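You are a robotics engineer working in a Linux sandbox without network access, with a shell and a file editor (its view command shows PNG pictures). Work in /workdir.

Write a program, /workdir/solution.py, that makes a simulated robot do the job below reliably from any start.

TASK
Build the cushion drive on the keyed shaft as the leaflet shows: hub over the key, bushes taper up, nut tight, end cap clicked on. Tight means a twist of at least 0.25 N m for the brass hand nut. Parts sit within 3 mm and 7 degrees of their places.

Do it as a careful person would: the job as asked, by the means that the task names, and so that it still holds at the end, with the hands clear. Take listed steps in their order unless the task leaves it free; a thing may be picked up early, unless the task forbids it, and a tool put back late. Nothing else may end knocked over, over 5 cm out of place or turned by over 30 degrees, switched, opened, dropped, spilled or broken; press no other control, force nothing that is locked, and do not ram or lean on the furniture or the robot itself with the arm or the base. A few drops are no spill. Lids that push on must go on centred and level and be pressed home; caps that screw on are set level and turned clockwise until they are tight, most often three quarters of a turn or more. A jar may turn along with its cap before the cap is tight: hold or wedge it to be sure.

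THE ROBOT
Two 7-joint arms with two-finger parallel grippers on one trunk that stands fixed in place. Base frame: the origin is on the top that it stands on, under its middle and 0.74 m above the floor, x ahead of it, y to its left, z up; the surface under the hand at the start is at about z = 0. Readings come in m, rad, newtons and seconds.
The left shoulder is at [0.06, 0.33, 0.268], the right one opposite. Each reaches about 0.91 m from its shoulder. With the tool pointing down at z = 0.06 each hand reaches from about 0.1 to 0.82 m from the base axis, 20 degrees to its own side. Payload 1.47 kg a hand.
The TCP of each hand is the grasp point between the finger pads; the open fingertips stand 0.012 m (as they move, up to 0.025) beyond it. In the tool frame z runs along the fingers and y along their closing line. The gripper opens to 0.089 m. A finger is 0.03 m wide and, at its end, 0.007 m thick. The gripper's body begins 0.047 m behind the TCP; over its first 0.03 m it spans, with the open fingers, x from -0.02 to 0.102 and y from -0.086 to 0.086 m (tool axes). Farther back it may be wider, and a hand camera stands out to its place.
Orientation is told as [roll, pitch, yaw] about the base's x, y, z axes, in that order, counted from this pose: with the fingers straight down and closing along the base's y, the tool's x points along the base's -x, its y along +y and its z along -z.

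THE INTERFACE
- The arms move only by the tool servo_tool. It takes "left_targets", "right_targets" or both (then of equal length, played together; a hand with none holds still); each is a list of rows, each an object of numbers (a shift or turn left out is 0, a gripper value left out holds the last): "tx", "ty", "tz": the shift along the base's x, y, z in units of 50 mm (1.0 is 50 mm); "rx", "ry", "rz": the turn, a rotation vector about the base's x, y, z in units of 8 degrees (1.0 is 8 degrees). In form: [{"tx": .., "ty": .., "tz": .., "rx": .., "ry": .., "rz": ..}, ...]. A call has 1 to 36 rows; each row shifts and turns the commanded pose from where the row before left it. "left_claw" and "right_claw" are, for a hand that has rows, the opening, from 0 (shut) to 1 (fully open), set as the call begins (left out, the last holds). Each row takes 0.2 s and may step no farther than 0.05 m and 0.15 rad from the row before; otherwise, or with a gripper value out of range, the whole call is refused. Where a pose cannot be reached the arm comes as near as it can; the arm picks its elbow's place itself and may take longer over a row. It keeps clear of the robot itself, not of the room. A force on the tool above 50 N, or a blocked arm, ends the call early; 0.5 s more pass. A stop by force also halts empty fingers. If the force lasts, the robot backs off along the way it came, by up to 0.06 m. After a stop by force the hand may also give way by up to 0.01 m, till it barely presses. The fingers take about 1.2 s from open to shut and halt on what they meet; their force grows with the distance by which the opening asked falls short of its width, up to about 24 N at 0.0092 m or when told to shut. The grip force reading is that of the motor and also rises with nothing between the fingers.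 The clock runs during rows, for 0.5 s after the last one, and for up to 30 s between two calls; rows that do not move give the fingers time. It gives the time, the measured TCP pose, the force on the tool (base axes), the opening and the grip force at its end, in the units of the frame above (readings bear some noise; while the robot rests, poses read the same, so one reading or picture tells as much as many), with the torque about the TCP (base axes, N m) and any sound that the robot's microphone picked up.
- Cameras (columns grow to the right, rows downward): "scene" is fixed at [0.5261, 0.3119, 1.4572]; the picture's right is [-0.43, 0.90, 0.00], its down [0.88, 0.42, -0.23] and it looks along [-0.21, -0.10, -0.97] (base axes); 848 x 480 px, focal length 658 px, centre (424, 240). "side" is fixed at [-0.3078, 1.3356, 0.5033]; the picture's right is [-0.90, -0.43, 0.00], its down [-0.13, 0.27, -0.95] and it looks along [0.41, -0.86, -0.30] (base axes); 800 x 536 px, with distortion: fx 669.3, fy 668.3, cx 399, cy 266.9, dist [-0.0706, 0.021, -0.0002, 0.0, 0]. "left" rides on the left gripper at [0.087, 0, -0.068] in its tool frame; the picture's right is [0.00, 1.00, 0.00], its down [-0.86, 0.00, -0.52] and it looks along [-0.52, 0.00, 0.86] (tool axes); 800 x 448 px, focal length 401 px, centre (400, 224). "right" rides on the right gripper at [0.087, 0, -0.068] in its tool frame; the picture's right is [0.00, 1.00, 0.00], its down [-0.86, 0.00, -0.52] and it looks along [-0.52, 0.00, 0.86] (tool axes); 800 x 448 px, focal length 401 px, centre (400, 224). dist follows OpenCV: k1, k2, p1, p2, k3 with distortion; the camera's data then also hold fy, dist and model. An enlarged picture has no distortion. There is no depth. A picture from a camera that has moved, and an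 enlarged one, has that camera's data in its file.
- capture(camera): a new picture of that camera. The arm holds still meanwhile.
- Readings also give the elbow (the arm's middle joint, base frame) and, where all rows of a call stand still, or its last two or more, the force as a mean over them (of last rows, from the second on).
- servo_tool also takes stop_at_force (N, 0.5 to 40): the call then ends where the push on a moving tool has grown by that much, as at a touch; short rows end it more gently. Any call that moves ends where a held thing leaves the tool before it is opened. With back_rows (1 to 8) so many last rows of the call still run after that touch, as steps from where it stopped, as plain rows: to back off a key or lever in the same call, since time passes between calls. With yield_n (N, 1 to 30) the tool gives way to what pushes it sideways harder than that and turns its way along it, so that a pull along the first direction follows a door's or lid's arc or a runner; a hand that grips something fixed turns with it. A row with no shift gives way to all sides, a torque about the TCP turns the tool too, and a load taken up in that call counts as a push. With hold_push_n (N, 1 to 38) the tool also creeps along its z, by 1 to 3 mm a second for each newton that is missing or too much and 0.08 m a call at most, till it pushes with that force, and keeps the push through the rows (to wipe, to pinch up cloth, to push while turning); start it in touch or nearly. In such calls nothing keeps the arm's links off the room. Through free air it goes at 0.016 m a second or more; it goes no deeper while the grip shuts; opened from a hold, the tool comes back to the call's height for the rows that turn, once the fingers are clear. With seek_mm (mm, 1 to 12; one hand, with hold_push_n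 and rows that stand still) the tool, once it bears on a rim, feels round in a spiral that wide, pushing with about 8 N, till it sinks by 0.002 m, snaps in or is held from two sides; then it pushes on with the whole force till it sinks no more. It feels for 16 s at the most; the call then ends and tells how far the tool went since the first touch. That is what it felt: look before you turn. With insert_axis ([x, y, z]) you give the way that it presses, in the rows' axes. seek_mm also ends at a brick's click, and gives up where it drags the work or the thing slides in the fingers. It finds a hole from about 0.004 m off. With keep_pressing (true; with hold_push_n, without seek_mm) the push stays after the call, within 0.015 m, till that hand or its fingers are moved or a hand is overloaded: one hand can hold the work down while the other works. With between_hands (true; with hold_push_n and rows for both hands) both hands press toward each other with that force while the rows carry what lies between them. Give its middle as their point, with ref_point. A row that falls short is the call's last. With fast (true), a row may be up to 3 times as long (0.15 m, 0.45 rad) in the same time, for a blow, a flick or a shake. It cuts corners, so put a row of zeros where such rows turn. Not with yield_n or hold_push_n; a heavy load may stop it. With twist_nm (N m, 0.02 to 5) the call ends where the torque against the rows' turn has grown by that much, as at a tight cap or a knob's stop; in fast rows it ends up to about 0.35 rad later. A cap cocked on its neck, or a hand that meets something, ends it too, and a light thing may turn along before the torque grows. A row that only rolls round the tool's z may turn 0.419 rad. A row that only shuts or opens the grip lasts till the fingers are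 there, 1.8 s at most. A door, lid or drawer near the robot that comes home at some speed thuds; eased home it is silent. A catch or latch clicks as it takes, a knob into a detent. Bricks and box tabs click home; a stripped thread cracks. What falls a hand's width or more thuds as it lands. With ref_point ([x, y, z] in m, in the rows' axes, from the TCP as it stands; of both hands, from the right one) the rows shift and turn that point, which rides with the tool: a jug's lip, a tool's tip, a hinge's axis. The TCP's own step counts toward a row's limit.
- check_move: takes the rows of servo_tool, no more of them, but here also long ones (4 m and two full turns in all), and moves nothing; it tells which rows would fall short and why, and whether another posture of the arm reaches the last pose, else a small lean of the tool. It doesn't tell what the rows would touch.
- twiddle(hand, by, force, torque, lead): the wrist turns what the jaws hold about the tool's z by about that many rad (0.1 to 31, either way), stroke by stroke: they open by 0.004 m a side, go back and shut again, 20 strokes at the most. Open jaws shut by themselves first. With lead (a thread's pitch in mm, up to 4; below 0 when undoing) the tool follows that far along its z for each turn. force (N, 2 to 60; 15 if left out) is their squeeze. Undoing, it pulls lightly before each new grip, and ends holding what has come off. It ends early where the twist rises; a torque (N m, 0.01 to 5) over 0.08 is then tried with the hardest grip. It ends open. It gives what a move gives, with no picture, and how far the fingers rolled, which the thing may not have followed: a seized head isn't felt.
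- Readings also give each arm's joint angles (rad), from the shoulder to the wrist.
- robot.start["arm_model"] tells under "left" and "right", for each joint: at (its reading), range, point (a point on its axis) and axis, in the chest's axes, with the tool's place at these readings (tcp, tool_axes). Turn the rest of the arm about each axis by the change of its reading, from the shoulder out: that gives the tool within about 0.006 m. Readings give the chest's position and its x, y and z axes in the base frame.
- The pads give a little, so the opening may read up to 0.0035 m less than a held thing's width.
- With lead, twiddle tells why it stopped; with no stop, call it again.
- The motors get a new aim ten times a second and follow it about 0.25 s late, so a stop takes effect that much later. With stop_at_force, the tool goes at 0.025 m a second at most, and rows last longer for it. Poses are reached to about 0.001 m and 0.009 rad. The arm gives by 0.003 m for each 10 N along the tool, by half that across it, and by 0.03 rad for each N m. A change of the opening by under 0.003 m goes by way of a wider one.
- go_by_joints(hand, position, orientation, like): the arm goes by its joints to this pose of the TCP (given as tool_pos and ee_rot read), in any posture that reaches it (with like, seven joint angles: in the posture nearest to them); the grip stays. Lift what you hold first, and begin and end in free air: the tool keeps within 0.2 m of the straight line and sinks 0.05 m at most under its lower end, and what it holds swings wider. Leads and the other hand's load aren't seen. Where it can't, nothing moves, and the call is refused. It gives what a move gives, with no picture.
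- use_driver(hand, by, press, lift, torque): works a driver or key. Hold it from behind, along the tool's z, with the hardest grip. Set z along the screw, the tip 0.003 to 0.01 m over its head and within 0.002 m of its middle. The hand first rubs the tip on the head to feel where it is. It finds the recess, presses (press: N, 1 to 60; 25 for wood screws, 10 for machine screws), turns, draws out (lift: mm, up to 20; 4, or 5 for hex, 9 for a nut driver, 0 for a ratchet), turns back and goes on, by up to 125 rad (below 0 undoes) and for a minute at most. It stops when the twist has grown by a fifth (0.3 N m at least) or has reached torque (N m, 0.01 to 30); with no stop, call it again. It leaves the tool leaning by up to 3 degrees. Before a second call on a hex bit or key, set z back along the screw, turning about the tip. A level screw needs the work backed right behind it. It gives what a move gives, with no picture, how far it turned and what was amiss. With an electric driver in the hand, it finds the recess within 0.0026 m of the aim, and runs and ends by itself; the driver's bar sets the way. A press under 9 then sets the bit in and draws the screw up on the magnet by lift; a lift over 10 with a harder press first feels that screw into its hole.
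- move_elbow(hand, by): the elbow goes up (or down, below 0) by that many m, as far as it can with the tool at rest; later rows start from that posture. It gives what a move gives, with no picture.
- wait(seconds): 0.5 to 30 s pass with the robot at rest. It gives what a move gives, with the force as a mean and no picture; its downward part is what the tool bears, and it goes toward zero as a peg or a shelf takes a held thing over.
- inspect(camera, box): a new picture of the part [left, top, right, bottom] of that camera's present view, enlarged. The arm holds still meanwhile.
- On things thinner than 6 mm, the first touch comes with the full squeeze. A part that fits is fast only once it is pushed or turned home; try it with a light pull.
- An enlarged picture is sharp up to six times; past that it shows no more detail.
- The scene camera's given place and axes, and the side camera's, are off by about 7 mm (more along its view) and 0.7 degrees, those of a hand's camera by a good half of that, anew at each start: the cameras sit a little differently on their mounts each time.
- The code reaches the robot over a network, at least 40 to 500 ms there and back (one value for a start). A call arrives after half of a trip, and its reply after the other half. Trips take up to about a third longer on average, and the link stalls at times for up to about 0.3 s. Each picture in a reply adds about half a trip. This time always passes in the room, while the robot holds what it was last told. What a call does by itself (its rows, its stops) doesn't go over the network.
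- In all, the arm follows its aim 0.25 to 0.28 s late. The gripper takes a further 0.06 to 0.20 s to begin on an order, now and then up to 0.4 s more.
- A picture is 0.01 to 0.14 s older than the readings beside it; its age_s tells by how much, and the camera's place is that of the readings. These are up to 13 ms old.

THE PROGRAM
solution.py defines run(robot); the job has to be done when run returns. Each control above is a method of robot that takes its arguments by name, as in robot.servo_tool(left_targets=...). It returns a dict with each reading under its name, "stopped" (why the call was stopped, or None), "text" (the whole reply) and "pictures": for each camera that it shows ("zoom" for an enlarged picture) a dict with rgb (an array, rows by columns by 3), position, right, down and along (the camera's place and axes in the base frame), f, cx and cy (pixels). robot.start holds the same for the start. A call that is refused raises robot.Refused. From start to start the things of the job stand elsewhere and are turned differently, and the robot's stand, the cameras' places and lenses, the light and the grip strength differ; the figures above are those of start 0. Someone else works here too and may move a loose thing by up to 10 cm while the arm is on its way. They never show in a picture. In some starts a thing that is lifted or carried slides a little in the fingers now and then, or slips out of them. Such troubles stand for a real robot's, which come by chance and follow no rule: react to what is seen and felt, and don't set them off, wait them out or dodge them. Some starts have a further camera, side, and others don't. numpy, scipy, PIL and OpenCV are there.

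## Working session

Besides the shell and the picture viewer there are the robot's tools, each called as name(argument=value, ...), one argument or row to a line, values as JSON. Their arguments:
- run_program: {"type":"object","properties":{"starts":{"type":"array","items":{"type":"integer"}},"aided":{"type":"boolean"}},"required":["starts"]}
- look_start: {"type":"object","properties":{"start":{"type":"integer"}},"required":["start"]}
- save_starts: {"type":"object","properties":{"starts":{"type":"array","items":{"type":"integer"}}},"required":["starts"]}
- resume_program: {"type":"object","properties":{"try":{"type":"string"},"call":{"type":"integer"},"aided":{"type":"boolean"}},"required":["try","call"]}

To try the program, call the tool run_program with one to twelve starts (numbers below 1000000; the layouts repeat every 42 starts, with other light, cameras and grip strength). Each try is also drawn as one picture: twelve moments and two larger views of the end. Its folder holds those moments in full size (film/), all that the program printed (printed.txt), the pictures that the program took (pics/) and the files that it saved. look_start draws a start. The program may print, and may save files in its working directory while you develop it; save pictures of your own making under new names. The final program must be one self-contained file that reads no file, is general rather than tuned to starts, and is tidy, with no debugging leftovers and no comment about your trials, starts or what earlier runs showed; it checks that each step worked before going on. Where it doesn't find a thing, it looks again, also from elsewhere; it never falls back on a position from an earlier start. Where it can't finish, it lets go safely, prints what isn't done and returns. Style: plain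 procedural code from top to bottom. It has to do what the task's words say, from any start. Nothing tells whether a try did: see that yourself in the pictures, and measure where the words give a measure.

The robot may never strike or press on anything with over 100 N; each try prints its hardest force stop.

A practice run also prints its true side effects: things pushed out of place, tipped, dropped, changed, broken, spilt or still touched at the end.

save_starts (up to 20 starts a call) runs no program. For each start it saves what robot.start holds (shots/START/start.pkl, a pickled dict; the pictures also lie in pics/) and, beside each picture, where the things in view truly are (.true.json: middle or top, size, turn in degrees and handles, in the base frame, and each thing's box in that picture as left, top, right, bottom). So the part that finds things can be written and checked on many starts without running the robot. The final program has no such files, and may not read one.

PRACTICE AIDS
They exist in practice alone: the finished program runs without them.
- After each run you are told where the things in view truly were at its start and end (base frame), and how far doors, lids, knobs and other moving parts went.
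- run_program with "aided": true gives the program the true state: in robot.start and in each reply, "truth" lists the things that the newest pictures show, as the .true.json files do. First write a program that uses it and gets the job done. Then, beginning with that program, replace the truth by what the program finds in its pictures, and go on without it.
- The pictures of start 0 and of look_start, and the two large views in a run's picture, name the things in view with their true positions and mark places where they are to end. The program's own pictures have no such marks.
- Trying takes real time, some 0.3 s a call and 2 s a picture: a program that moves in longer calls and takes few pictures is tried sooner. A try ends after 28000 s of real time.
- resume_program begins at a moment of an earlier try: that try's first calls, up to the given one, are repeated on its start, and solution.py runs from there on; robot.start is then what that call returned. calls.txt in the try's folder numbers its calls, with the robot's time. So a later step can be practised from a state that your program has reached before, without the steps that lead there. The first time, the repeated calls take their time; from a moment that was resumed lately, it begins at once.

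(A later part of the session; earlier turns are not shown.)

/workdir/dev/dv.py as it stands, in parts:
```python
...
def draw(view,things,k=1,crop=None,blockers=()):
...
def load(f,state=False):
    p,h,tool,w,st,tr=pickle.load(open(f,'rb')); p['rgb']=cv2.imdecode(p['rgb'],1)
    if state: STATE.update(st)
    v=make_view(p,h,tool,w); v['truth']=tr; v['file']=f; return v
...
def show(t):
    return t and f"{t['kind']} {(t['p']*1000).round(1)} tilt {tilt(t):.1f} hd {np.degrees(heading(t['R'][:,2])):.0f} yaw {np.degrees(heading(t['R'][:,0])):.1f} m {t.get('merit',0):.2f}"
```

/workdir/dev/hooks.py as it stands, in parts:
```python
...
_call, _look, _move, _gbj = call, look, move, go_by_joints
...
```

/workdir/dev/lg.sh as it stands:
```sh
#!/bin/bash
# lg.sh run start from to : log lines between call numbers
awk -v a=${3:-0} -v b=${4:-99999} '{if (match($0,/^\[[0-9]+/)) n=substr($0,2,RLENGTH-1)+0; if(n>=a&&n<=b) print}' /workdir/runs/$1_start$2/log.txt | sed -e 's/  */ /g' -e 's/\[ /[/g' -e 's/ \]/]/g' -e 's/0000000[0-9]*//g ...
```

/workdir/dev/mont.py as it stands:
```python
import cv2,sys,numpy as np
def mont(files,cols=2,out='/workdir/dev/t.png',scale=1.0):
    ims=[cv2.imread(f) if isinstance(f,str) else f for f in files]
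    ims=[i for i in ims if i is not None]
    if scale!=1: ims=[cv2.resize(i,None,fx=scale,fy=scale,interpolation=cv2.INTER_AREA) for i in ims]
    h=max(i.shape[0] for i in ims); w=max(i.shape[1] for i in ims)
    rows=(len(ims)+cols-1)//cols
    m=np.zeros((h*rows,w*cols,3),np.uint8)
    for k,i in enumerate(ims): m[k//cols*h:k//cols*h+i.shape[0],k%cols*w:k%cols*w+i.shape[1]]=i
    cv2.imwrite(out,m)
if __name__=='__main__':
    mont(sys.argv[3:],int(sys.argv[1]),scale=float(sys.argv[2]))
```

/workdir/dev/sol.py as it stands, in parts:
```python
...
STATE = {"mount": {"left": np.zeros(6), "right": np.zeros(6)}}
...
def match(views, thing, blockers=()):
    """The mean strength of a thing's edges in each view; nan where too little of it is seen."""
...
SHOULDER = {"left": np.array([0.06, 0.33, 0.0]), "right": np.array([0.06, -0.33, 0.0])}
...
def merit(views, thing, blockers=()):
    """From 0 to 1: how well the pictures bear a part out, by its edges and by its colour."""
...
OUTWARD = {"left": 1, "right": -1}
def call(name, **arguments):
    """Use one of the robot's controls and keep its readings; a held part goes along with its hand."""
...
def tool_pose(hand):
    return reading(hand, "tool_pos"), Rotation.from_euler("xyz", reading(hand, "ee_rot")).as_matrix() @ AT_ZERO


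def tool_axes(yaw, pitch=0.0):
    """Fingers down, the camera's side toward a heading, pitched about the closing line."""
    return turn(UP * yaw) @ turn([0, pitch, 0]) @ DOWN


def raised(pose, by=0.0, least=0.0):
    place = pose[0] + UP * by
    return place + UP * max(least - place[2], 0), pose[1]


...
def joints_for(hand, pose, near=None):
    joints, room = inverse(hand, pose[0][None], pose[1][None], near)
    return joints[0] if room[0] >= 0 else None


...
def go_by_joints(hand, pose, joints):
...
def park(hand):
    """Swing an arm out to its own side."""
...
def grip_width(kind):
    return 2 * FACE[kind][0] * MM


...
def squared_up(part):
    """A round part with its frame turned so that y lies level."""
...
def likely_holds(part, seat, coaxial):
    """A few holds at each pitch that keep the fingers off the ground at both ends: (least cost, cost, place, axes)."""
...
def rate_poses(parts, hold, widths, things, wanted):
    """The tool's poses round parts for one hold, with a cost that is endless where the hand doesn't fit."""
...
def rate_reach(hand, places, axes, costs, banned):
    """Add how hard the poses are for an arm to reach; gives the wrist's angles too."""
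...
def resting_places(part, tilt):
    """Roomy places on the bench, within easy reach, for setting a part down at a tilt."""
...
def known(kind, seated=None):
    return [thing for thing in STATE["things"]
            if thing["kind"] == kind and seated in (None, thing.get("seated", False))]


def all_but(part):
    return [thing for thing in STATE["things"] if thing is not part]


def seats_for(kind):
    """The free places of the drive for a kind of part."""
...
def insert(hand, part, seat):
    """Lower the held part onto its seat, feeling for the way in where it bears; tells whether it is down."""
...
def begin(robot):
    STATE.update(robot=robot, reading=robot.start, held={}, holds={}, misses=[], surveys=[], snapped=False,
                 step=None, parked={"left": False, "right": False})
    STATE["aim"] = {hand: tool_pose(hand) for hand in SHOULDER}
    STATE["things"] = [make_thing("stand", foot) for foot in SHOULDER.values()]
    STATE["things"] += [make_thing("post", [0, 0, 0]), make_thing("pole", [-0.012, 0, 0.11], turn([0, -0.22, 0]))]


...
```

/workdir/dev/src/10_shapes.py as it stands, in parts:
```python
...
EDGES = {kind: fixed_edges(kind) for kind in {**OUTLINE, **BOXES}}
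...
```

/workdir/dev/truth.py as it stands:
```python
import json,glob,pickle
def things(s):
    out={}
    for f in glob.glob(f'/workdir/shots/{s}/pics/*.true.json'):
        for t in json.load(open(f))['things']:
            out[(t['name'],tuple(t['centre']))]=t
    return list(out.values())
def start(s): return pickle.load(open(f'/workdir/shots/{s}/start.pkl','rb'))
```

```bash
cd /workdir/dev; cat > tstate.py <<'E'
from dv import *
import truth,types
def state(run,start,n):
    d=truth.start(int(start)%42); begin(types.SimpleNamespace(start=d))
    import os
    f=f'/workdir/runs/{run}_start{start}/s{int(n):04d}.pkl'
    st=pickle.load(open(f,'rb')) if os.path.exists(f) else pickle.load(open(f.replace('/s0','/v0'),'rb'))[4]
    STATE.update(st)
def plan_map(things,path='t.png',extra=()):
    im=np.full((700,1200,3),255,np.uint8)
    P=lambda p:(int(600-p[1]*800),int(650-p[0]*800))
    for t in list(things)+list(extra):
        pts=(EDGES[t['kind']][:,:3]@t['R'].T+t['p'])
        for p in pts: cv2.circle(im,P(p),1,(0,0,255) if any(t is e for e in extra) else (0,0,0))
    cv2.imwrite(path,im)
E
cat > /tmp/a.py <<'E'
import sys; sys.path.insert(0,'/workdir/dev')
from tstate import *
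for run,s,n,kind in (('017',73,484,'pin'),('017',49,650,'bush')):
    state(run,s,n)
    for t in STATE['things'][4:]: print('  ',show(t),t.get('seated'))
    part=known(kind,False)[0]; others=all_but(part); sq=squared_up(part); w=grip_width(kind)
    for name,seats in (('drive',seats_for(kind)),('up',resting_places(part,0))):
        print(name,[s['p'] for s in seats])
        for least,hc,*hold in likely_holds(sq,seats[0],False):
            picks=rate_poses([sq],hold,[w,w+.007],others,.007); free=rate_poses([sq],hold,[w,w+.007],[],.007)
            puts=rate_poses(seats,hold,[w,w+.006],others,.004)
            print('  ',round(least,2),hold[0],round(np.degrees(np.arccos(-hold[1][2,2]))),'pick',np.isfinite(free[2]).sum(),np.isfinite(picks[2]).sum(),[np.isfinite(rate_reach(h,*picks,[])[0]).sum() for h in SHOULDER],'put',np.isfinite(puts[2]).sum(),[np.isfinite(rate_reach(h,*puts,[])[0]).sum() for h in SHOULDER])
E
python3 /tmp/a.py 2>&1 | sed 's/np.int64//g; s/  */ /g' | cut -c1-150
```

```text
 shaft [300.4 -49.2 0. ] tilt 0.0 hd 109 yaw 180.0 m 1.34 None
 rack [410.7 151.2 0. ] tilt 0.0 hd -97 yaw -0.0 m 2.19 None
 leaflet [ 549.1 -121.2 0. ] tilt 30.0 hd 3 yaw 3.3 m 1.14 None
 pulley [ 78.2 -171.8 -0. ] tilt 0.0 hd -164 yaw 41.3 m 0.77 None
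 hub [300.5 -49.7 27.7] tilt 0.0 hd -172 yaw -180.0 m 0.67 True
 washer [ 394.2 -449.6 0. ] tilt 0.0 hd 101 yaw -0.0 m 0.76 None
 sleeve [185.4 286.3 0. ] tilt 0.0 hd -152 yaw 0.0 m 0.64 None
 cap [473.9 370.7 0. ] tilt 0.0 hd 40 yaw 0.0 m 0.71 None
 spacer [ 269. -290.4 -0. ] tilt 0.0 hd -119 yaw 0.0 m 0.65 None
 bush [ 486.7 -217.9 -0. ] tilt 0.0 hd -18 yaw -0.0 m 0.74 None
 bush [ 385.8 -153.9 -0. ] tilt 0.0 hd 89 yaw 0.0 m 0.73 None
 bush [ 362.5 -221.1 -0. ] tilt 0.0 hd 43 yaw 0.0 m 0.72 None
 bush [466. 58.3 0. ] tilt 0.0 hd 13 yaw 0.0 m 0.72 None
 bush [ 149.8 -385.5 0. ] tilt 0.0 hd 98 yaw -0.0 m 0.71 None
 bush [447.4 228.4 0. ] tilt 0.0 hd 51 yaw 0.0 m 0.70 None
 pin [336.4 -28.6 28.3] tilt 0.0 hd 26 yaw -0.0 m 0.54 True
 pin [300.4 -7.5 28.3] tilt 0.0 hd -146 yaw 0.0 m 0.43 True
 pin [337. -70.4 28.3] tilt 0.0 hd -101 yaw -0.0 m 0.39 True
 pin [300. -91.6 28.3] tilt 0.0 hd 79 yaw 0.0 m 0.60 True
 nut [502.7 1.7 -0. ] tilt 0.0 hd -100 yaw -0.0 m 0.78 None
 pin [263.7 -28.9 28.3] tilt 0.0 hd -114 yaw -0.0 m 0.33 True
 pin [ 445.5 -130. 10.3] tilt 97.0 hd -35 yaw 145.4 m 0.40 None
drive [array([ 0.2641, -0.0707, 0.0283])]
 2.94 [-0.0241 0. 0.0296] 60 pick 1 0 [(0), (0)] put 0 [(0), (0)]
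 2.94 [0.0241 0. 0.0296] 60 pick 1 1 [(0), (1)] put 0 [(0), (0)]
 3.04 [-0.0218 0. 0.0317] 40 pick 0 0 [(0), (0)] put 2 [(2), (2)]
 3.04 [0.0218 0. 0.0317] 40 pick 1 0 [(0), (0)] put 2 [(2), (2)]
 3.09 [-0.0232 0. 0.0302] 50 pick 0 0 [(0), (0)] put 0 [(0), (0)]
 3.09 [0.0232 0. 0.0302] 50 pick 1 0 [(0), (0)] put 0 [(0), (0)]
 3.11 [-0.0241 0. 0.0326] 60 pick 1 0 [(0), (0)] put 0 [(0), (0)]
 3.11 [0.0241 0. 0.0326] 60 pick 1 1 [(0), (1)] put 0 [(0), (0)]
 3.18 [-0.0232 0. 0.0332] 50 pick 0 0 [(0), (0)] put 2 [(2), (2)]
 3.18 [0.0232 0. 0.0332] 50 pick 1 0 [(0), (0)] put 2 [(2), (2)]
 3.25 [-0.0249 0. 0.0326] 60 pick 1 0 [(0), (0)] put 0 [(0), (0)]
 3.25 [0.0249 0. 0.0326] 60 pick 1 1 [(0), (1)] put 0 [(0), (0)]
 3.26 [-0.0226 0. 0.0317] 40 pick 0 0 [(0), (0)] put 2 [(2), (2)]
 3.26 [0.0226 0. 0.0317] 40 pick 1 0 [(0), (0)] put 2 [(2), (2)]
 3.27 [-0.024 0. 0.0317] 50 pick 0 0 [(0), (0)] put 1 [(1), (1)]
 3.27 [0.024 0. 0.0317] 50 pick 1 0 [(0), (0)] put 1 [(1), (1)]
 3.49 [-0.0226 0. 0.0392] 40 pick 0 0 [(0), (0)] put 7 [(6), (7)]
 3.49 [0.0226 0. 0.0392] 40 pick 1 0 [(0), (0)] put 7 [(6), (7)]
 3.53 [-0.024 0. 0.0362] 50 pick 0 0 [(0), (0)] put 6 [(4), (6)]
 3.53 [0.024 0. 0.0362] 50 pick 1 0 [(0), (0)] put 6 [(4), (6)]
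 3.77 [-0.0226 0. 0.0407] 40 pick 0 0 [(0), (0)] put 7 [(6), (7)]
 3.77 [0.0226 0. 0.0407] 40 pick 1 0 [(0), (0)] put 7 [(6), (7)]
up [array([0.32, 0.1 , 0. ]), array([ 0.46, -0.14, 0. ])]
 2.94 [-0.0241 0. 0.0296] 60 pick 1 0 [(0), (0)] put 25 [(16), (17)]
 2.94 [0.0241 0. 0.0296] 60 pick 1 1 [(0), (1)] put 0 [(0), (0)]
 3.04 [-0.0218 0. 0.0317] 40 pick 0 0 [(0), (0)] put 39 [(32), (34)]
 3.04 [0.0218 0. 0.0317] 40 pick 1 0 [(0), (0)] put 24 [(16), (19)]
 3.09 [-0.0232 0. 0.0302] 50 pick 0 0 [(0), (0)] put 31 [(23), (24)]
 3.09 [0.0232 0. 0.0302] 50 pick 1 0 [(0), (0)] put 0 [(0), (0)]
 3.11 [-0.0241 0. 0.0326] 60 pick 1 0 [(0), (0)] put 26 [(19), (17)]
 3.11 [0.0241 0. 0.0326] 60 pick 1 1 [(0), (1)] put 0 [(0), (0)]
 3.18 [-0.0232 0. 0.0332] 50 pick 0 0 [(0), (0)] put 31 [(23), (24)]
 3.18 [0.0232 0. 0.0332] 50 pick 1 0 [(0), (0)] put 0 [(0), (0)]
 3.25 [-0.0249 0. 0.0326] 60 pick 1 0 [(0), (0)] put 26 [(19), (17)]
 3.25 [0.0249 0. 0.0326] 60 pick 1 1 [(0), (1)] put 0 [(0), (0)]
 3.26 [-0.0226 0. 0.0317] 40 pick 0 0 [(0), (0)] put 39 [(32), (34)]
 3.26 [0.0226 0. 0.0317] 40 pick 1 0 [(0), (0)] put 24 [(16), (19)]
 3.27 [-0.024 0. 0.0317] 50 pick 0 0 [(0), (0)] put 31 [(23), (24)]
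 3.27 [0.024 0. 0.0317] 50 pick 1 0 [(0), (0)] put 0 [(0), (0)]
 3.49 [-0.0226 0. 0.0392] 40 pick 0 0 [(0), (0)] put 39 [(31), (34)]
 3.49 [0.0226 0. 0.0392] 40 pick 1 0 [(0), (0)] put 29 [(20), (21)]
 3.53 [-0.024 0. 0.0362] 50 pick 0 0 [(0), (0)] put 31 [(23), (24)]
 3.53 [0.024 0. 0.0362] 50 pick 1 0 [(0), (0)] put 0 [(0), (0)]
 3.77 [-0.0226 0. 0.0407] 40 pick 0 0 [(0), (0)] put 40 [(32), (35)]
 3.77 [0.0226 0. 0.0407] 40 pick 1 0 [(0), (0)] put 31 [(22), (22)]
 shaft [299.4 -50.6 0. ] tilt 0.0 hd 166 yaw 179.9 m 1.37 None
 rack [409.4 149.4 -0. ] tilt 0.0 hd 93 yaw 0.0 m 2.41 None
 leaflet [548.8 53.3 0. ] tilt 30.0 hd -2 yaw -2.2 m 1.62 None
 pulley [ 313.6 -242.3 -0. ] tilt 0.0 hd -83 yaw 28.9 m 0.76 None
 hub [299.3 -50.2 27.7] tilt 0.0 hd 162 yaw 178.6 m 0.55 True
 washer [ 43.5 -143.6 0. ] tilt 0.0 hd 39 yaw 0.0 m 0.70 None
 sleeve [316.8 442.9 0. ] tilt 0.0 hd 81 yaw -0.0 m 0.75 None
 cap [454. 243.3 -0. ] tilt 0.0 hd -125 yaw -0.0 m 0.73 None
 nut [ 440.3 -212.1 -0. ] tilt 0.0 hd 117 yaw 0.0 m 0.66 None
 spacer [474.8 -16.1 -0. ] tilt 0.0 hd 23 yaw -0.0 m 0.53 None
 bush [262.2 -30.2 39.5] tilt 0.0 hd 62 yaw 0.0 m 0.63 True
 bush [336.4 -70.7 39.5] tilt 0.0 hd 90 yaw -0.0 m 0.71 True
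 bush [299.6 -8.1 39.5] tilt 0.0 hd -13 yaw 0.0 m 0.63 True
 bush [334.7 -30.3 39.5] tilt 0.0 hd 93 yaw 0.0 m 0.68 True
 bush [299.3 -92.4 39.5] tilt 0.0 hd -135 yaw -0.0 m 0.72 True
 pin [262.8 -29.6 28.3] tilt 0.0 hd -33 yaw -0.0 m 0.58 True
 pin [262.7 -71.4 28.3] tilt 0.0 hd 2 yaw 0.0 m 0.59 True
 pin [335. -29.3 28.3] tilt 0.0 hd 22 yaw 0.0 m 0.57 True
 pin [299.8 -92. 28.3] tilt 0.0 hd 44 yaw -0.0 m 0.46 True
 pin [299.2 -8.1 28.3] tilt 0.0 hd 104 yaw -0.0 m 0.45 True
 pin [336.5 -71.1 28.3] tilt 0.0 hd -28 yaw 0.0 m 0.56 True
 bush [392.6 427.4 11. ] tilt 90.0 hd -45 yaw -45.2 m 0.40 None
drive [array([ 0.2627, -0.0714, 0.0395])]
up [array([0.4 , 0.42, 0. ]), array([0.2 , 0.08, 0. ])]
```

```bash
cd /workdir/dev; W=150 ./lg.sh 017 49 402 464 | grep -v "look\|plan_" | head -60; grep -h "left the tool" -A1 ../runs/01[3-7]_start*/log.txt | grep move | sed 's/  */ /g' | cut -c1-130
```

```text
[402 652] move left [0.395 0.424 0.11] ok err [-0.3 -0.2 -0.4] [0. 0. 0.] F [1.2 0.8 0.] w 0.0276 {'speed': 0.1}
[402 652] CHECKPOINT bush
[403 653] move left [0.394 0.424 0.21] ok err [-1.2 2.2 -1.3] [1. -1. 0.] F [-0.5 -1.1 0.3] w 0.0276 
[404 656] gbj left [0.369 0.176 0.21] ok err [-0.3 -0.2 -0.6] [2. 0. 3.] F [1. 0.3 0.7] w 0.0276 dq 0.01
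[405 657] move left [0.369 0.176 0.099] ok err [0.3 0.2 1.5] [2. 2. -4.] F [0. 0.3 -0.1] w 0.0357 {'width': 0.036}
[407 658] <inspect_part 0.3s> True bush [368.4 176.2 -0.] tilt 0.0 hd 27 yaw -0.0 m 0.68 moved [-0.6 0. -0.] | true off [0.6 -0.2 0.5] tilt 0 yaw -17.
[409 660] move left [0.368 0.176 0.049] ok err [0.2 -0.5 1.] [0. -0. -6.] F [-0.3 0.7 0.1] w 0.0357 {'speed': 0.1}
[410 661] move left [0.368 0.176 0.029] ok err [0.3 -0.7 0.5] [0. -0. -6.] F [-0.2 -0.6 0.1] w 0.0357 {'saf': 6}
[411 663] move left [0.368 0.176 0.029] ok err [0.3 -0.6 0.6] [0. -2. -6.] F [-0.1 -0.2 0.7] w 0.0219 {'width': 0}
[412 664] move left [0.368 0.176 0.081] ok err [-0.9 -1.9 -0.6] [0. -0. -6.] F [-0.6 -0.5 0.1] w 0.0219 {'speed': 0.1}
[413 669] move left [0.3 -0.092 0.112] ok err [0.7 2.1 -0.4] [-4. 2. -1.] F [-0.5 -0.6 0.] w 0.0219 {'speed': 0.15}
[415 670] <measure_held 0.2s> True shift(tool) [-0.14 -0.07 0.] turn [-0. -0. -0.] bush [300.3 -89.7 81.5] tilt 0.3 hd 57 yaw -63.1 m 0.41 | true off 
[415 670] <measure_seat 0.0s> moved [-0.03 0.24 0.]
[416 671] move left [0.3 -0.092 0.097] ok err [0.5 2.5 -1.] [-2. 3. 0.] F [0.8 -0.5 0.2] w 0.0219 {'saf': 8}
[417 672] move left [0.3 -0.095 0.097] ok err [0.5 2.2 -1.] [-2. 3. -2.] F [-0.4 0. 0.] w 0.0219 {'saf': 8}
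[418 673] servo_tool stopped: stopped in row 1 (left hand): the force on the tool changed by as much as was asked []
[418 673] move left [0.3 -0.095 0.068] SHORT err [0.6 2.5 24.5] [-2. 3. 0.] F [-0.4 1.2 0.9] w 0.0219 {'saf': 8}
[419 692] servo_tool stopped: [('the left tool went since the first touch', [-0.0001, -0.0003, -0.0002])]
[419 692] move left [0.3 -0.092 0.092] SHORT err [-0.3 -0.2 -22.5] [0. -7. -2.] F [1.5 2.4 6.3] w 0.0219 {'hold_push_n': 12, 'seek_mm': 2, 'insert_axi
[419 692] <insert 0.0s> True off seat [0.1 -0.2 -0.]
[420 694] move left [0.3 -0.092 0.07] ok err [-1.3 0.6 -0.8] [0. -1. 0.] F [0.6 0.4 0.4] w 0.0275 {'width': 0.027999999999999997}
[421 695] move left [0.3 -0.092 0.145] SHORT err [-3.8 1.7 0.6] [0. -1. 0.] F [0.1 -0.5 0.4] w 0.0275 {'speed': 0.1}
[423 696] <check_seated 0.2s> True bush [299.3 -92.4 39.5] tilt 0.0 hd -135 yaw -0.0 m 0.72 | true off [0.7 -0.6 1.] tilt 0 yaw -79.0
[423 696] CHECKPOINT bush
[424 698] move left [0.296 -0.091 0.21] ok err [1.8 -1.3 0.] [-0. 1. -0.] F [-0.8 0. 1.4] w 0.0275 
[425 701] gbj left [0.394 0.426 0.21] ok err [1.2 -1.1 0.5] [0. 0. -2.] F [0.1 0.2 0.3] w 0.0275 dq 0.00
[426 703] move left [0.394 0.426 0.105] ok err [-2.3 2.8 -0.7] [0. 0. -1.] F [0.6 -0.1 0.2] w 0.0359 {'width': 0.036}
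[428 704] <inspect_part 0.2s> True bush [392.4 424.9 11.] tilt 90.0 hd -45 yaw 135.5 m 0.60 moved [-0.2 -2.6 -0.] | true off [1.2 -0.5 0.] tilt 90 yaw
[430 706] move left [0.393 0.424 0.055] ok err [-1.7 0.6 -0.8] [-0. 3. 2.] F [-0.1 -0.8 -0.2] w 0.0359 {'speed': 0.1}
[431 707] move left [0.393 0.424 0.035] ok err [-2.4 0.3 0.9] [-0. -0. 2.] F [-1.1 0.1 0.4] w 0.0359 {'saf': 6}
[432 709] move left [0.393 0.424 0.035] ok err [-2.1 0.5 1.4] [1. -1. 2.] F [1.5 0.9 0.4] w 0.0211 {'width': 0}
[433 710] move left [0.393 0.424 0.101] ok err [-1.5 2. 1.3] [-0. -0. 2.] F [0. 0.1 -0.1] w 0.0211 {'speed': 0.1}
[434 712] move left [0.392 0.428 0.063] ok err [0.1 2.1 -0.] [0. 3. -0.] F [0.7 1.2 -0.2] w 0.0211 {'speed': 0.15}
[436 713] <measure_held 0.2s> True shift(tool) [0.11 0.35 0.] turn [0. -0. 0.4] bush [392.4 429. 36.1] tilt 90.1 hd -46 yaw -161.9 m 0.56 | true off [
[436 713] <measure_seat 0.0s> moved [0. 0. 0.]
[437 714] move left [0.393 0.428 0.048] ok err [-0.4 1.7 -0.7] [-0. -0. 2.] F [1. -0.7 0.2] w 0.0211 {'saf': 8}
[438 715] move left [0.393 0.426 0.048] ok err [-0.3 2.4 -0.8] [1. -1. 2.] F [0.4 0.5 -0.9] w 0.0211 {'saf': 8}
[439 716] move left [0.393 0.426 0.048] ok err [-0.9 1.7 -1.1] [1. -1. 2.] F [0.7 -0.5 -0.3] w 0.0211 {'saf': 8}
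[440 717] move left [0.393 0.426 0.048] ok err [-0.4 1.3 0.1] [1. -1. 2.] F [-0.3 -1.3 -1.1] w 0.0211 {'saf': 8}
[441 718] servo_tool stopped: stopped in row 1 (left hand): the force on the tool changed by as much as was asked []
[441 718] move left [0.393 0.426 0.033] ok err [1.3 2. 3.1] [1. -1. 2.] F [0. 0.8 0.6] w 0.0211 {'saf': 8}
[441 718] <insert 0.0s> True off seat [2.1 0.3 -0.]
[442 720] move left [0.395 0.428 0.036] ok err [-1.2 -0.4 -0.2] [0. 0. 0.] F [-0.2 -0.3 0.1] w 0.0286 {'width': 0.027999999999999997}
[443 721] move left [0.395 0.428 0.111] ok err [-1.7 -1.4 -0.9] [0. -3. -1.] F [0.6 -0.3 -0.5] w 0.0286 {'speed': 0.1}
[443 721] CHECKPOINT bush
[444 722] move left [0.393 0.427 0.21] SHORT err [-2.7 -3.1 -4.1] [-0. -0. -1.] F [0.3 -0.5 0.3] w 0.0286 
[445 723] gbj left [0.394 0.426 0.21] ok err [0.3 -0.1 -0.2] [0. 0. -2.] F [-0.5 -0.5 -0.1] w 0.0286 dq 0.01
[446 725] move left [0.394 0.426 0.105] ok err [-0.5 -0.3 -0.] [-1. 1. -2.] F [-0.3 0.1 -0.8] w 0.0364 {'width': 0.036}
[448 726] <inspect_part 0.2s> True bush [394.6 427.4 11.] tilt 90.0 hd -44 yaw 137.2 m 0.61 moved [2. -0. -0.] | true off [0.9 -0.1 0.] tilt 90 yaw 45
[450 727] move left [0.396 0.426 0.055] ok err [1.2 1.4 -0.3] [-1. 4. 3.] F [0.3 -0.1 -0.2] w 0.0364 {'speed': 0.1}
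[451 729] move left [0.396 0.426 0.035] ok err [0.5 -0.5 0.1] [-1. 4. 3.] F [0.1 -0.6 -0.1] w 0.0364 {'saf': 6}
[452 730] move left [0.396 0.426 0.035] ok err [0.6 -0.4 0.2] [1. 2. 3.] F [0.1 -0.9 0.3] w 0.0216 {'width': 0}
[453 732] move left [0.396 0.426 0.101] ok err [-0.7 -0.7 -0.5] [1. 2. 3.] F [-0.1 -0.3 0.6] w 0.0216 {'speed': 0.1}
[454 733] move left [0.394 0.426 0.061] ok err [-0.2 -1.1 -1.2] [-1. -4. 5.] F [0. 0. 0.3] w 0.0216 {'speed': 0.15}
[456 734] <measure_held 0.2s> True shift(tool) [0.09 0.17 0.] turn [0. -0. 0.5] bush [392.6 426.2 35.9] tilt 89.8 hd -45 yaw -8.2 m 0.52 | true off [-
[456 734] <measure_seat 0.0s> moved [0. 0. 0.]
[457 736] move left [0.394 0.426 0.047] ok err [-0.4 -1.4 -0.3] [-4. -2. 4.] F [-0.1 -0.1 0.1] w 0.0001 {'saf': 8}
[458 737] servo_tool stopped: stopped in row 1 (left hand): the held thing left the tool []
[458 737] move left [0.395 0.427 0.047] ok err [-0.6 -2.9 -0.1] [-4. -2. 4.] F [0.4 0.2 -0.1] w 0.0001 {'saf': 8}
[459 738] move left [0.395 0.429 0.047] ok err [0.3 0.7 -0.2] [-4. -2. 4.] F [-0.3 0.2 0.1] w 0.0001 {'saf': 8}
[149 297] move left [0.298 0.192 0.092] SHORT err [30.8 11.9 5.7] [ 4. -8. 91.] F [-0.6 -0.1 -0.9] w 0.0 {'speed': 0.15}
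[303 564] move left [0.263 0.17 0.105] SHORT err [ 144.8 -168.3 89.7] [ -4. -4. -125.] F [ 0.7 -0.2 0.5] w 0.0 {'speed': 0.15}
[359 661] move left [0.3 0.151 0.188] SHORT err [ -18.6 -204.2 -87.8] [ 0. -0. -247.] F [0. 0. 0.2] w 0.0001 {'speed': 0.15}
[126 250] move left [0.335 0.13 0.099] SHORT err [-105.3 427.1 -0.2] [ 1. -4. 1454.] F [0.8 0.4 0.5] w 0.0 {'speed': 0.15}
[147 289] move left [0.306 0.087 0.085] SHORT err [ 35. 392.2 81.4] [-1534. 1490. -2152.] F [ 0.8 -2.1 0.4] w 0.0001 {'speed': 0.1
[351 586] move right [ 0.263 -0.072 0.111] SHORT err [37.8 95.6 64.8] [-13. -19. 10.] F [0.9 0.2 0.4] w 0.0002 {'speed': 0.15}
[458 737] move left [0.395 0.427 0.047] ok err [-0.6 -2.9 -0.1] [-4. -2. 4.] F [ 0.4 0.2 -0.1] w 0.0001 {'stop_at_force': 8}
[186 297] move left [0.13 0.009 0.21 ] SHORT err [ -0.3 -2.3 -81.9] [-13. -5. -3.] F [ 0.6 -0.1 1.6] w 0.0 
[229 440] move left [0.273 0.277 0.21 ] SHORT err [ 0.4 -0.4 -113.4] [-0. 1. -1.] F [-0.8 -0.4 0. ] w 0.0004 
[456 802] move right [ 0.473 -0.149 0.055] SHORT err [ 0.6 -0.4 -6.6] [ 3. -2. -13.] F [0.1 0.1 0.2] w 0.0 {'speed': 0.05}
```

```bash
cd /workdir/dev; grep -n "twiddle\|twist_nm\|measure_height" ../runs/017_start53/log.txt | sed 's/  */ /g' | cut -c1-210 | sed -n 5,16p; echo; tail -12 ../runs/017_start42/log.txt | sed 's/  */ /g' | cut -c1-200; grep -n "servo_tool" ../runs/017_start53/calls.txt | tail -3 | cut -c1-300
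```

```text
741:[617 1352] twiddle {'hand': 'left', 'by': 22, 'torque': 0.35, 'lead': 1.5} None
742:[617 1352] twiddle stopped: [('fingers rolled', 18.326), ('strokes', 7)]
747:[622 1360] <measure_height 0.1s> nut 97.0
749:[624 1380] twiddle {'hand': 'left', 'by': 22, 'torque': 0.35, 'lead': 1.5} the twist at the wrist rose to the torque asked for
750:[624 1380] twiddle stopped: the twist at the wrist rose to the torque asked for [('fingers rolled', 1.449), ('strokes', 3)]
753:[626 1382] move left [ 0.3 -0.05 0.126] SHORT err [0.1 0. 0. ] [ 2. 1. 555.] F [ 0.1 -2.3 0.1] w 0.0391 {'twist_nm': 0.3}
759:[632 1391] <measure_height 0.1s> nut 97.0
761:[634 1410] twiddle {'hand': 'left', 'by': 22, 'torque': 0.35, 'lead': 1.5} the twist at the wrist rose to the torque asked for
762:[634 1410] twiddle stopped: the twist at the wrist rose to the torque asked for [('fingers rolled', 0.611), ('strokes', 2)]
765:[636 1412] move left [ 0.3 -0.051 0.127] SHORT err [0.1 0. 0. ] [ 0. 0. 560.] F [-0.1 -0.3 0.7] w 0.0392 {'twist_nm': 0.3}
771:[642 1420] <measure_height 0.1s> nut 96.6
773:[644 1439] twiddle {'hand': 'left', 'by': 22, 'torque': 0.35, 'lead': 1.5} the twist at the wrist rose to the torque asked for

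[586 918] move right [0.3 0.15 0.135] ok err [-0.4 -0.7 0.1] [-1. 2. 2.] F [ 0.3 -0.3 -0.2] w 0.0536 {'stop_at_force': 8}
[587 984] twiddle {'hand': 'right', 'by': 22, 'torque': 0.35, 'lead': 1.5} None
[587 984] twiddle stopped: [('fingers rolled', 18.5), ('strokes', 7)]
[588 985] move right [0.3 0.15 0.21] ok err [ 0. -0.8 -0.8] [0. 0. 0.] F [ 0.1 -0.9 -1. ] w 0.0597 
[589 989] gbj right [0.3 0.15 0.21] ok err [0.1 0.1 0.1] [-3. 1. 3.] F [ 0. -0.4 -0.1] w 0.0597 dq 0.01
[590 990] move right [0.3 0.15 0.182] ok err [ 0.1 -1.1 0.6] [ 2. -1. -5.] F [ 0.3 -0.4 0.7] w 0.0539 {'width': 0.054}
[592 992] look right
[592 992] <measure_height 0.1s> nut 100.8
[593 994] move right [0.3 0.15 0.13] ok err [ 0.5 -0. 0.1] [ 2. -1. -5.] F [-0.4 -0.5 0. ] w 0.0539 {'stop_at_force': 8}
[594 1062] twiddle {'hand': 'right', 'by': 22, 'torque': 0.35, 'lead': 1.5} None
[594 1062] twiddle stopped: [('fingers rolled', 19.024), ('strokes', 7)]
[595 1064] move right [0.3 0.15 0.3 ] ok err [0.3 0.3 0.2] [ 1. -1. 0.] F [-0.6 -0.7 -0.5] w 0.0582 
657:657 1474.6 s servo_tool
658:658 1476.1 s servo_tool
660:660 1481.2 s servo_tool
```

```bash
cd /workdir/dev; python3 odd.py 017 68 62 | cut -c1-260; grep -n -m2 -B3 -A3 "other arm" ../runs/017_start68/log.txt | sed 's/  */ /g' | cut -c1-330
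```

```text
== 68 seeks {'hub': 1, 'pin': 2, 'bush': 4, 'cap': 2}
   pin [191 334] move right [0.264 -0.23 0.147] SHORT err [-3.7 -2. -2.6] [1. 6. 7.] F [0.2 0.8 0.1] w 0.0176 {'speed': 0.1}
   pin [206 361] servo_tool stopped: [('left hand out of reach, approached as far as the arm can', 'row 22 (row 22: the arm would meet the other arm; short by 0.007 m and 0.017 
   pin [206 361] move left [0.263 -0.27 0.098] SHORT err [24.6 21.4 88.4] [-2. 1. 50.] F [0. 0.5 -0.5] w 0.0121 {'speed': 0.15}
   pin [207 362] servo_tool stopped: [('left hand out of reach, approached as far as the arm can', 'row 2 (row 2: the arm would meet the other arm; short by 0.006 m and 0.07 rad
   pin [207 362] move left [0.263 -0.27 0.098] SHORT err [24.2 21.1 88.5] [-4. -0. -473.] F [0.3 0.8 -0.7] w 0.0121 {'speed': 0.15}
   pin [208 363] servo_tool stopped: [('left hand out of reach, approached as far as the arm can', 'row 2 (row 2: the arm would meet the other arm; short by 0.002 m and 0.122 ra
   pin [208 363] move left [0.262 -0.271 0.098] SHORT err [25.7 21.7 88.4] [-2. -5. -2822.] F [0.6 0.1 -0.2] w 0.0121 {'speed': 0.15}
   pin [209 365] servo_tool stopped: [('left hand out of reach, approached as far as the arm can', 'row 2 (row 2: the arm would meet the other arm; short by 0.002 m and 0.122 ra
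   pin [209 365] move left [0.262 -0.271 0.098] SHORT err [25.6 22.2 88.4] [1. 5. 2938.] F [1.1 0.5 -0.4] w 0.0121 {'speed': 0.15}
   pin [210 366] servo_tool stopped: [('left hand out of reach, approached as far as the arm can', 'row 2 (row 2: the arm would meet the other arm; short by 0.001 m and 0.122 ra
   pin [210 366] move left [0.262 -0.271 0.098] SHORT err [25.3 22.5 88.4] [-0. 5. 2414.] F [0. 0.5 0.1] w 0.0121 {'speed': 0.15}
   bush [288 522] move right [0.334 -0.269 0.21] SHORT err [-3.6 0.9 -1.9] [1. 3. 11.] F [0.1 0.2 0.3] w 0.0279
== 62 seeks {'pin': 1, 'bush': 3, 'spacer': 1, 'nut': 1}
   pin [143 241] <measure_held> True shift(tool) [-0.23 0.09 -0.] turn [-0. 0. -0.] pin [251.3 56. 53.3] t 0.3 hd -143 yaw -68.2 m 0.21 | tr [-0.2 1. 1.] t 1 yaw 74.0
   pin [186 297] servo_tool stopped: stopped in row 3 (left hand): the held thing left the tool []
   pin [186 297] move left [0.13 0.009 0.21] SHORT err [-0.3 -2.3 -81.9] [-13. -5. -3.] F [0.6 -0.1 1.6] w 0.0
   pin [196 309] <find_again> ['pin [450.9 283. 0.] t 0.0 hd -104 yaw -0.0 m 0.60', 'pin [128.2 6.4 -0.] t 0.0 hd -93 yaw -0.0 m 0.69']
241-[204 354] move left [0.426 0.14 0.045] ok err [ 0.6 0.7 -0.7] [3. 2. 0.] F [-0.8 0.4 -0.1] w 0.0121 {'width': 0}
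242-[205 355] move left [0.426 0.14 0.097] ok err [ 0.3 -0.6 0.1] [3. 2. 0.] F [-0.2 -0.1 -0.3] w 0.0121 {'speed': 0.1}
243-[205 355] <plan_put 0.1s> lean 0 seat [ 0.2626 -0.2705 0.0283]
244:[206 361] servo_tool stopped: [('left hand out of reach, approached as far as the arm can', 'row 22 (row 22: the arm would meet the other arm; short by 0.007 m and 0.017 rad)')]
245-[206 361] move left [ 0.263 -0.27 0.098] SHORT err [24.6 21.4 88.4] [-2. 1. 50.] F [ 0. 0.5 -0.5] w 0.0121 {'speed': 0.15}
246-[206 361] <plan_put 0.1s> lean 0 seat [ 0.2626 -0.2705 0.0283]
247:[207 362] servo_tool stopped: [('left hand out of reach, approached as far as the arm can', 'row 2 (row 2: the arm would meet the other arm; short by 0.006 m and 0.07 rad)')]
248-[207 362] move left [ 0.263 -0.27 0.098] SHORT err [24.2 21.1 88.5] [ -4. -0. -473.] F [ 0.3 0.8 -0.7] w 0.0121 {'speed': 0.15}
249-[207 362] <plan_put 0.1s> lean 0 seat [ 0.2626 -0.2705 0.0283]
250-[208 363] servo_tool stopped: [('left hand out of reach, approached as far as the arm can', 'row 2 (row 2: the arm would meet the other arm; short by 0.002 m and 0.122 rad)')]
```

```bash
cd /workdir/dev; python3 odd.py 017 53 | cut -c1-200
```

```text
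== 53 seeks {'pin': 1, 'bush': 6, 'sleeve': 1, 'pulley': 1, 'washer': 1}
   hub [81 187] move left [0.301 -0.05 0.09] SHORT err [-0.9 1.1 -4.3] [6. 2. 0.] F [0.6 -0.7 0.3] w 0.0397 {'width': 0.04}
   hub [82 188] move left [0.3 -0.049 0.16] SHORT err [3.4 0.3 -2.3] [-1. -2. -0.] F [0.7 0.8 0.3] w 0.0397 {'speed': 0.1}
   pin [94 211] move left [0.417 0.019 0.082] SHORT err [-2.6 0.2 -3.4] [2. 1. 1.] F [-0.8 -0.4 -0.1] w 0.0117 {'speed': 0.1}
   pin [101 225] <insert> False off seat [0.9 -0.7 14.1]
   pin [172 338] <measure_held> False shift(tool) [-9.57 0.13 6.99] turn [0. -2.3 0.] pin [348.1 -70.4 47.9] t 2.5 hd 174 yaw 0.5 m 0.33 | tr [-10.4 2.3 7.3] t 0 yaw -64.0
   pin [175 345] <measure_held> True shift(tool) [0.04 -0.1 -0.] turn [-0. -0. -0.] pin [262.2 -31.8 53.7] t 0.5 hd -57 yaw 15.5 m 0.35 | tr [-10.2 -0.1 7.6] t 3 yaw -49.0
   pin [204 391] <sightings_on_things> ['pin [252.8 -29.3 36.3] t 0.7 hd 48 yaw -0.0 m 0.59None', 'pin [245.2 -21.4 14.7] t 2.3 hd 171 yaw 0.0 m 0.34None']
   pin [204 391] <find_again> ['pin [377.3 355.6 -0.] t 0.0 hd -25 yaw -0.0 m 0.61', 'pin [473.2 38.4 -0.] t 0.0 hd -157 yaw -0.0 m 0.51', 'pin [252.8 -29.3 36.3] t 0.7 hd 48 ya
   pin [204 391] <check_seated> False pin [262. -29.4 38.9] t 12.2 hd -74 yaw 0.7 m 0.19 | tr [-10.1 4. -2.3] t 0 yaw -49.0
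   pin [236 468] <measure_held> False shift(tool) [-2.53 0.02 -8.94] turn [-0.1 -30.4 -0.3] pin [252.3 -22.9 66.3] t 30.6 hd -29 yaw 24.9 m 0.15 | tr [2.8 -1.7 -8.6] t 0 yaw 119
   pin [236 468] <plan_put> None
   pin [239 476] <measure_held> True shift(tool) [-1.26 0.19 -0.] turn [-0. 0. -0.1] pin [278.7 80.7 24.5] t 0.4 hd 84 yaw 106.9 m 0.12 | tr [4.3 6.2 -6.3] t 30 yaw -159.0
   pin [252 516] <inspect_part> False pin [280. 80. 0.] t 0.0 hd 0 yaw -48.7 m 0.40 moved [0. 0. 0.] | tr [3. 4. -9.8] t 97 yaw 139.0
   pin [264 539] <sightings_on_things> []
   pin [264 539] <find_again> ['pin [377.3 355.6 -0.] t 0.0 hd -25 yaw -0.0 m 0.61', 'pin [291.8 98.8 10.3] t 97.0 hd -120 yaw 59.8 m 0.37']
   pin [264 539] <plan_transfer> pin right cost 6.38 open 0.026 lean 47 pick [0.2745 0.0691 0.0303] to drive
   bush [310 643] move left [0.298 -0.09 0.21] SHORT err [-4.3 0.2 0.] [3. 1. -0.] F [-0.3 1.1 -0.7] w 0.0176
   bush [426 834] move right [0.336 -0.026 0.21] SHORT err [-2.7 2.2 2.4] [2. -2. 1.] F [0. -0.2 0.1] w 0.028
   bush [490 978] move right [0.336 -0.07 0.156] SHORT err [3.6 -2.6 -1.1] [2. -4. -2.] F [-0.5 0.3 0.3] w 0.022 {'speed': 0.1}
   washer [542 1076] <insert> False off seat [-1.6 3.3 24.2]
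   washer [544 1082] move right [0.3 -0.049 0.164] SHORT err [1.7 -4.1 1.1] [-3. 3. -2.] F [0.5 0.4 -1.4] w 0.052 {'speed': 0.15}
   washer [556 1119] move right [0.298 -0.048 0.171] SHORT err [-3.6 -1. -4.2] [-3. 10. -14.] F [0.1 0.1 -0.2] w 0.0586 {'speed': 0.1}
   nut [658 1476] move left [0.3 -0.05 0.21] SHORT err [3.3 2.9 0.4] [-1. -2. 0.] F [0.8 0.5 -0.6] w 0.054
```

```bash
cd /workdir/dev; cat build.sh; cat > p_wob.py <<'E'
def run(robot):
    begin(robot)
    for hand in ("left", "right"):
        base = (np.array([0.32, 0.2 * OUTWARD[hand], 0.3]), tool_axes(0))
        j = joints_for(hand, base); go_by_joints(hand, base, j)
        def trace(tag, goal):
            out = [((tool_pose(hand)[0] - goal) * 1000).round(1)]
            for _ in range(3):
                call("wait", seconds=0.5); out.append(((tool_pose(hand)[0] - goal) * 1000).round(1))
            print(hand[0], tag, *[" ".join(map(str, o)) + " |" for o in out])
        trace("gbj", base[0])
        STATE["aim"][hand] = tool_pose(hand); p0 = tool_pose(hand)
        for tag, d, kw in (("dn.2", -0.1, {}), ("up.1", 0, dict(speed=0.1)), ("saf", -0.03, dict(stop_at_force=8)), ("saf2", -0.032, dict(stop_at_force=8)),
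                           ("saf3", -0.06, dict(stop_at_force=8)), ("slow", -0.08, dict(speed=0.02)), ("zero", -0.08, {}), ("fing", -0.08, dict(width=0.02))):
            g = raised(p0, d)
            _move(hand, [g], **kw); STATE["aim"][hand] = g; trace(tag, g[0])
        if hand == "left": park(hand)
E
./build.sh /workdir/dev/p_wob.py
```

```text
#!/bin/bash
cd /workdir; cat dev/src/*.py > dev/sol.py
if [ "$1" = final ]; then cp dev/sol.py solution.py; elif [ -n "$1" ]; then cat dev/sol.py dev/hooks.py $1 > solution.py; fi
```

run_program(
  starts=[53],
)

```text
start 53: the program ran to its end; ended at 116 s after 74 calls; force stops 0; side effects: none; picture: runs/018_start53/film.png
truly, at the start (base frame, m): small steel hub middle [0.514, 0.297, 0.023], turned 171.0 degrees; drive pin middle [0.106, 0.11, 0.018], turned 143.0 degrees; red rubber bush middle [0.35, 0.138, 0.011], turned -130.0 degrees; drive pin middle [0.377, 0.356, 0.018], turned 20.0 degrees; red rubber bush middle [0.371, 0.078, 0.011], turned 78.0 degrees; drive pin middle [0.376, -0.017, 0.018], turned -64.0 degrees; red rubber bush middle [0.508, -0.208, 0.011], turned -104.0 degrees; drive pin middle [0.381, 0.019, 0.014], turned -83.0 degrees; red rubber bush middle [0.198, 0.046, 0.011], turned -29.0 degrees; drive pin middle [0.473, 0.039, 0.018], turned 98.0 degrees; red rubber bush middle [0.213, 0.092, 0.011], turned 92.0 degrees; drive pin middle [0.163, -0.055, 0.018], turned 125.0 degrees; red rubber bush middle [0.449, -0.394, 0.011], turned 52.0 degrees; bronze bearing sleeve middle [0.291, 0.294, 0.019], turned -121.0 degrees; blue pulley middle [0.407, -0.214, 0.016], turned 6.0 degrees; thick steel washer middle [0.312, -0.485, 0.004], turned 117.0 degrees
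truly, at the end (base frame, m): small steel hub middle [0.514, 0.297, 0.023], turned 171.0 degrees; drive pin middle [0.106, 0.11, 0.018], turned 143.0 degrees; red rubber bush middle [0.35, 0.138, 0.011], turned -130.0 degrees; drive pin middle [0.377, 0.356, 0.018], turned 20.0 degrees; red rubber bush middle [0.371, 0.078, 0.011], turned 78.0 degrees; drive pin middle [0.376, -0.017, 0.018], turned -64.0 degrees; red rubber bush middle [0.508, -0.208, 0.011], turned -104.0 degrees; drive pin middle [0.381, 0.019, 0.014], turned -83.0 degrees; red rubber bush middle [0.198, 0.046, 0.011], turned -29.0 degrees; drive pin middle [0.473, 0.039, 0.018], turned 98.0 degrees; red rubber bush middle [0.213, 0.092, 0.011], turned 92.0 degrees; drive pin middle [0.163, -0.055, 0.018], turned 125.0 degrees; red rubber bush middle [0.449, -0.394, 0.011], turned 52.0 degrees; bronze bearing sleeve middle [0.291, 0.294, 0.019], turned -121.0 degrees; blue pulley middle [0.407, -0.214, 0.016], turned 6.0 degrees; thick steel washer middle [0.312, -0.485, 0.004], turned 117.0 degrees
l gbj -0.4 0.1 -0.6 | -0.3 0.1 -0.4 | -0.3 0.1 -0.4 | -0.3 0.1 -0.4 |
l dn.2 0.7 3.3 0.7 | 0.9 3.4 1.1 | 0.9 3.4 1.1 | 0.9 3.4 1.1 |
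l up.1 -0.2 -0.3 0.8 | -0.1 -0.4 0.5 | -0.1 -0.4 0.6 | -0.1 -0.4 0.5 |
l saf 0.0 -1.3 0.1 | 0.0 -1.3 0.4 | 0.0 -1.3 0.4 | 0.0 -1.3 0.4 |
l saf2 0.1 -1.3 -0.1 | 0.1 -1.3 0.0 | 0.1 -1.3 0.0 | 0.1 -1.3 0.0 |
l saf3 -0.2 -1.1 -0.8 | -0.1 -1.1 -0.6 | -0.1 -1.1 -0.6 | -0.1 -1.1 -0.7 |
l slow 0.3 0.0 0.2 | 0.3 -0.1 0.4 | 0.3 -0.1 0.4 | 0.3 -0.1 0.4 |
l zero 0.3 -0.1 0.4 | 0.3 -0.1 0.4 | 0.3 -0.1 0.4 | 0.3 -0.1 0.4 |
l fing 0.3 -0.1 0.3 | 0.3 -0.1 0.3 | 0.3 -0.1 0.3 | 0.3 -0.1 0.3 |
r gbj 0.0 0.0 -0.4 | 0.0 -0.1 -0.2 | 0.0 -0.1 -0.2 | 0.0 -0.1 -0.2 |
r dn.2 -0.4 0.1 2.7 | -0.4 0.3 2.9 | -0.4 0.3 2.9 | -0.4 0.3 2.9 |
r up.1 -0.3 0.2 0.0 | -0.2 0.4 -0.1 | -0.2 0.4 -0.1 | -0.2 0.4 -0.1 |
r saf 1.3 0.0 1.9 | 1.3 0.0 2.0 | 1.3 0.0 2.0 | 1.3 0.0 2.0 |
r saf2 1.1 0.3 0.6 | 1.2 0.4 0.8 | 1.2 0.4 0.8 | 1.2 0.4 0.8 |
r saf3 -0.9 -1.4 0.1 | -0.8 -1.3 0.3 | -0.8 -1.3 0.3 | -0.8 -1.4 0.3 |
r slow 0.0 -0.3 -1.0 | 0.1 -0.2 -0.6 | 0.1 -0.2 -0.6 | 0.1 -0.2 -0.6 |
r zero 0.1 -0.2 -0.6 | 0.1 -0.2 -0.6 | 0.1 -0.2 -0.6 | 0.1 -0.2 -0.6 |
r fing 0.1 -0.2 -0.7 | 0.1 -0.2 -0.7 | 0.1 -0.2 -0.7 | 0.1 -0.2 -0.7 |
```

```bash
cd /workdir/dev; cat theld.py theld2.py; cat > /tmp/a.py <<'E'
import sys; sys.path.insert(0,'/workdir/dev')
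from dv import *
ims=[]
for s,n in ((53,172),(53,236),(73,201),(62,143),(53,239),(73,252)):
    v=load(f'/workdir/runs/017_start{s}/v{n:04d}.pkl',True); part=STATE['held'][v['hand']]
    print(s,n,show(part),match([v],part),merit([v],part))
    ims.append(draw(v,[part],3,70))
mont(ims,3,scale=1)
E
python3 /tmp/a.py
```

```text
from dv import *
import re,collections
def held_views(run):
    for d in sorted(glob.glob(f'/workdir/runs/{run}_start*')):
        for l in open(d+'/log.txt'):
            m=re.match(r'\[(\d+) .*<measure_held.*turn \[[^\]]*\] (\w+)',l)
            if m:
                v=load(f'{d}/v{int(m[1]):04d}.pkl',True)
                part=min(known(m[2],False),key=lambda t:np.linalg.norm(t['p']-v['tool'][0]))
                yield d.split('/')[-1],int(m[1]),v,part
if __name__=='__main__':
    S=collections.defaultdict(list)
    for d,n,v,part in held_views(sys.argv[1]):
        R=v['tool'][1]; row=[]
        for play in ([0.001,0.0003,0.0007,0.003,0.02,0.02],[0.001,0.0003,0.00001,0.0001,0.0001,0.02]):
            t=refine([v],part,np.array(play),axes=R,widths=(4,3,2,1.5,1))
            row+=list((middle(t)-middle(part))@R*1000)+[np.degrees(turn_between(part['R'],t['R'])@R)[1],merit([v],t)]
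        S[part['kind']].append(row)
    np.set_printoptions(precision=2)
    for k,r in S.items():
        r=np.array(r); print(k,len(r),'\n  med',np.median(r,0),'\n  sd ',r.std(0))
from theld import *
for d,n,v,part in held_views(sys.argv[1]):
    R=v['tool'][1]; b=dict(part); t0=time.time(); ok=measure_held(v,part)
    sh=(middle(part)-middle(b))@R*1000; tn=np.degrees(turn_between(b['R'],part['R'])@R)
    if abs(sh[2])>0.01 or part['merit']<.3: print(d,n,part['kind'],ok,sh.round(1),tn.round(1),round(part['merit'],2),round(time.time()-t0,1))
53 172 pin [338.1 -67.9  54.9] tilt 0.4 hd -121 yaw 0.5 m 0.51 [0.2875] 0.2874539581073422
53 236 pin [262.3 -28.5  54.9] tilt 0.2 hd -16 yaw 20.5 m 0.64 [0.1326] 0.13263552810426513
73 201 pin [337.1 -71.2  53.7] tilt 0.3 hd 105 yaw -60.2 m 0.54 [0.0882] 0.08818222630559637
62 143 pin [251.2  56.3  53.3] tilt 0.3 hd -143 yaw -68.2 m 0.51 [0.205] 0.20503788164486786
53 239 pin [279.1  81.7  25.2] tilt 0.4 hd 80 yaw 106.8 m 0.15 [0.0912] 0.09117117303078073
73 252 pin [263.6 -69.8  53.1] tilt 0.3 hd -70 yaw 30.0 m 0.38 [0.1648] 0.1647707669939484
```

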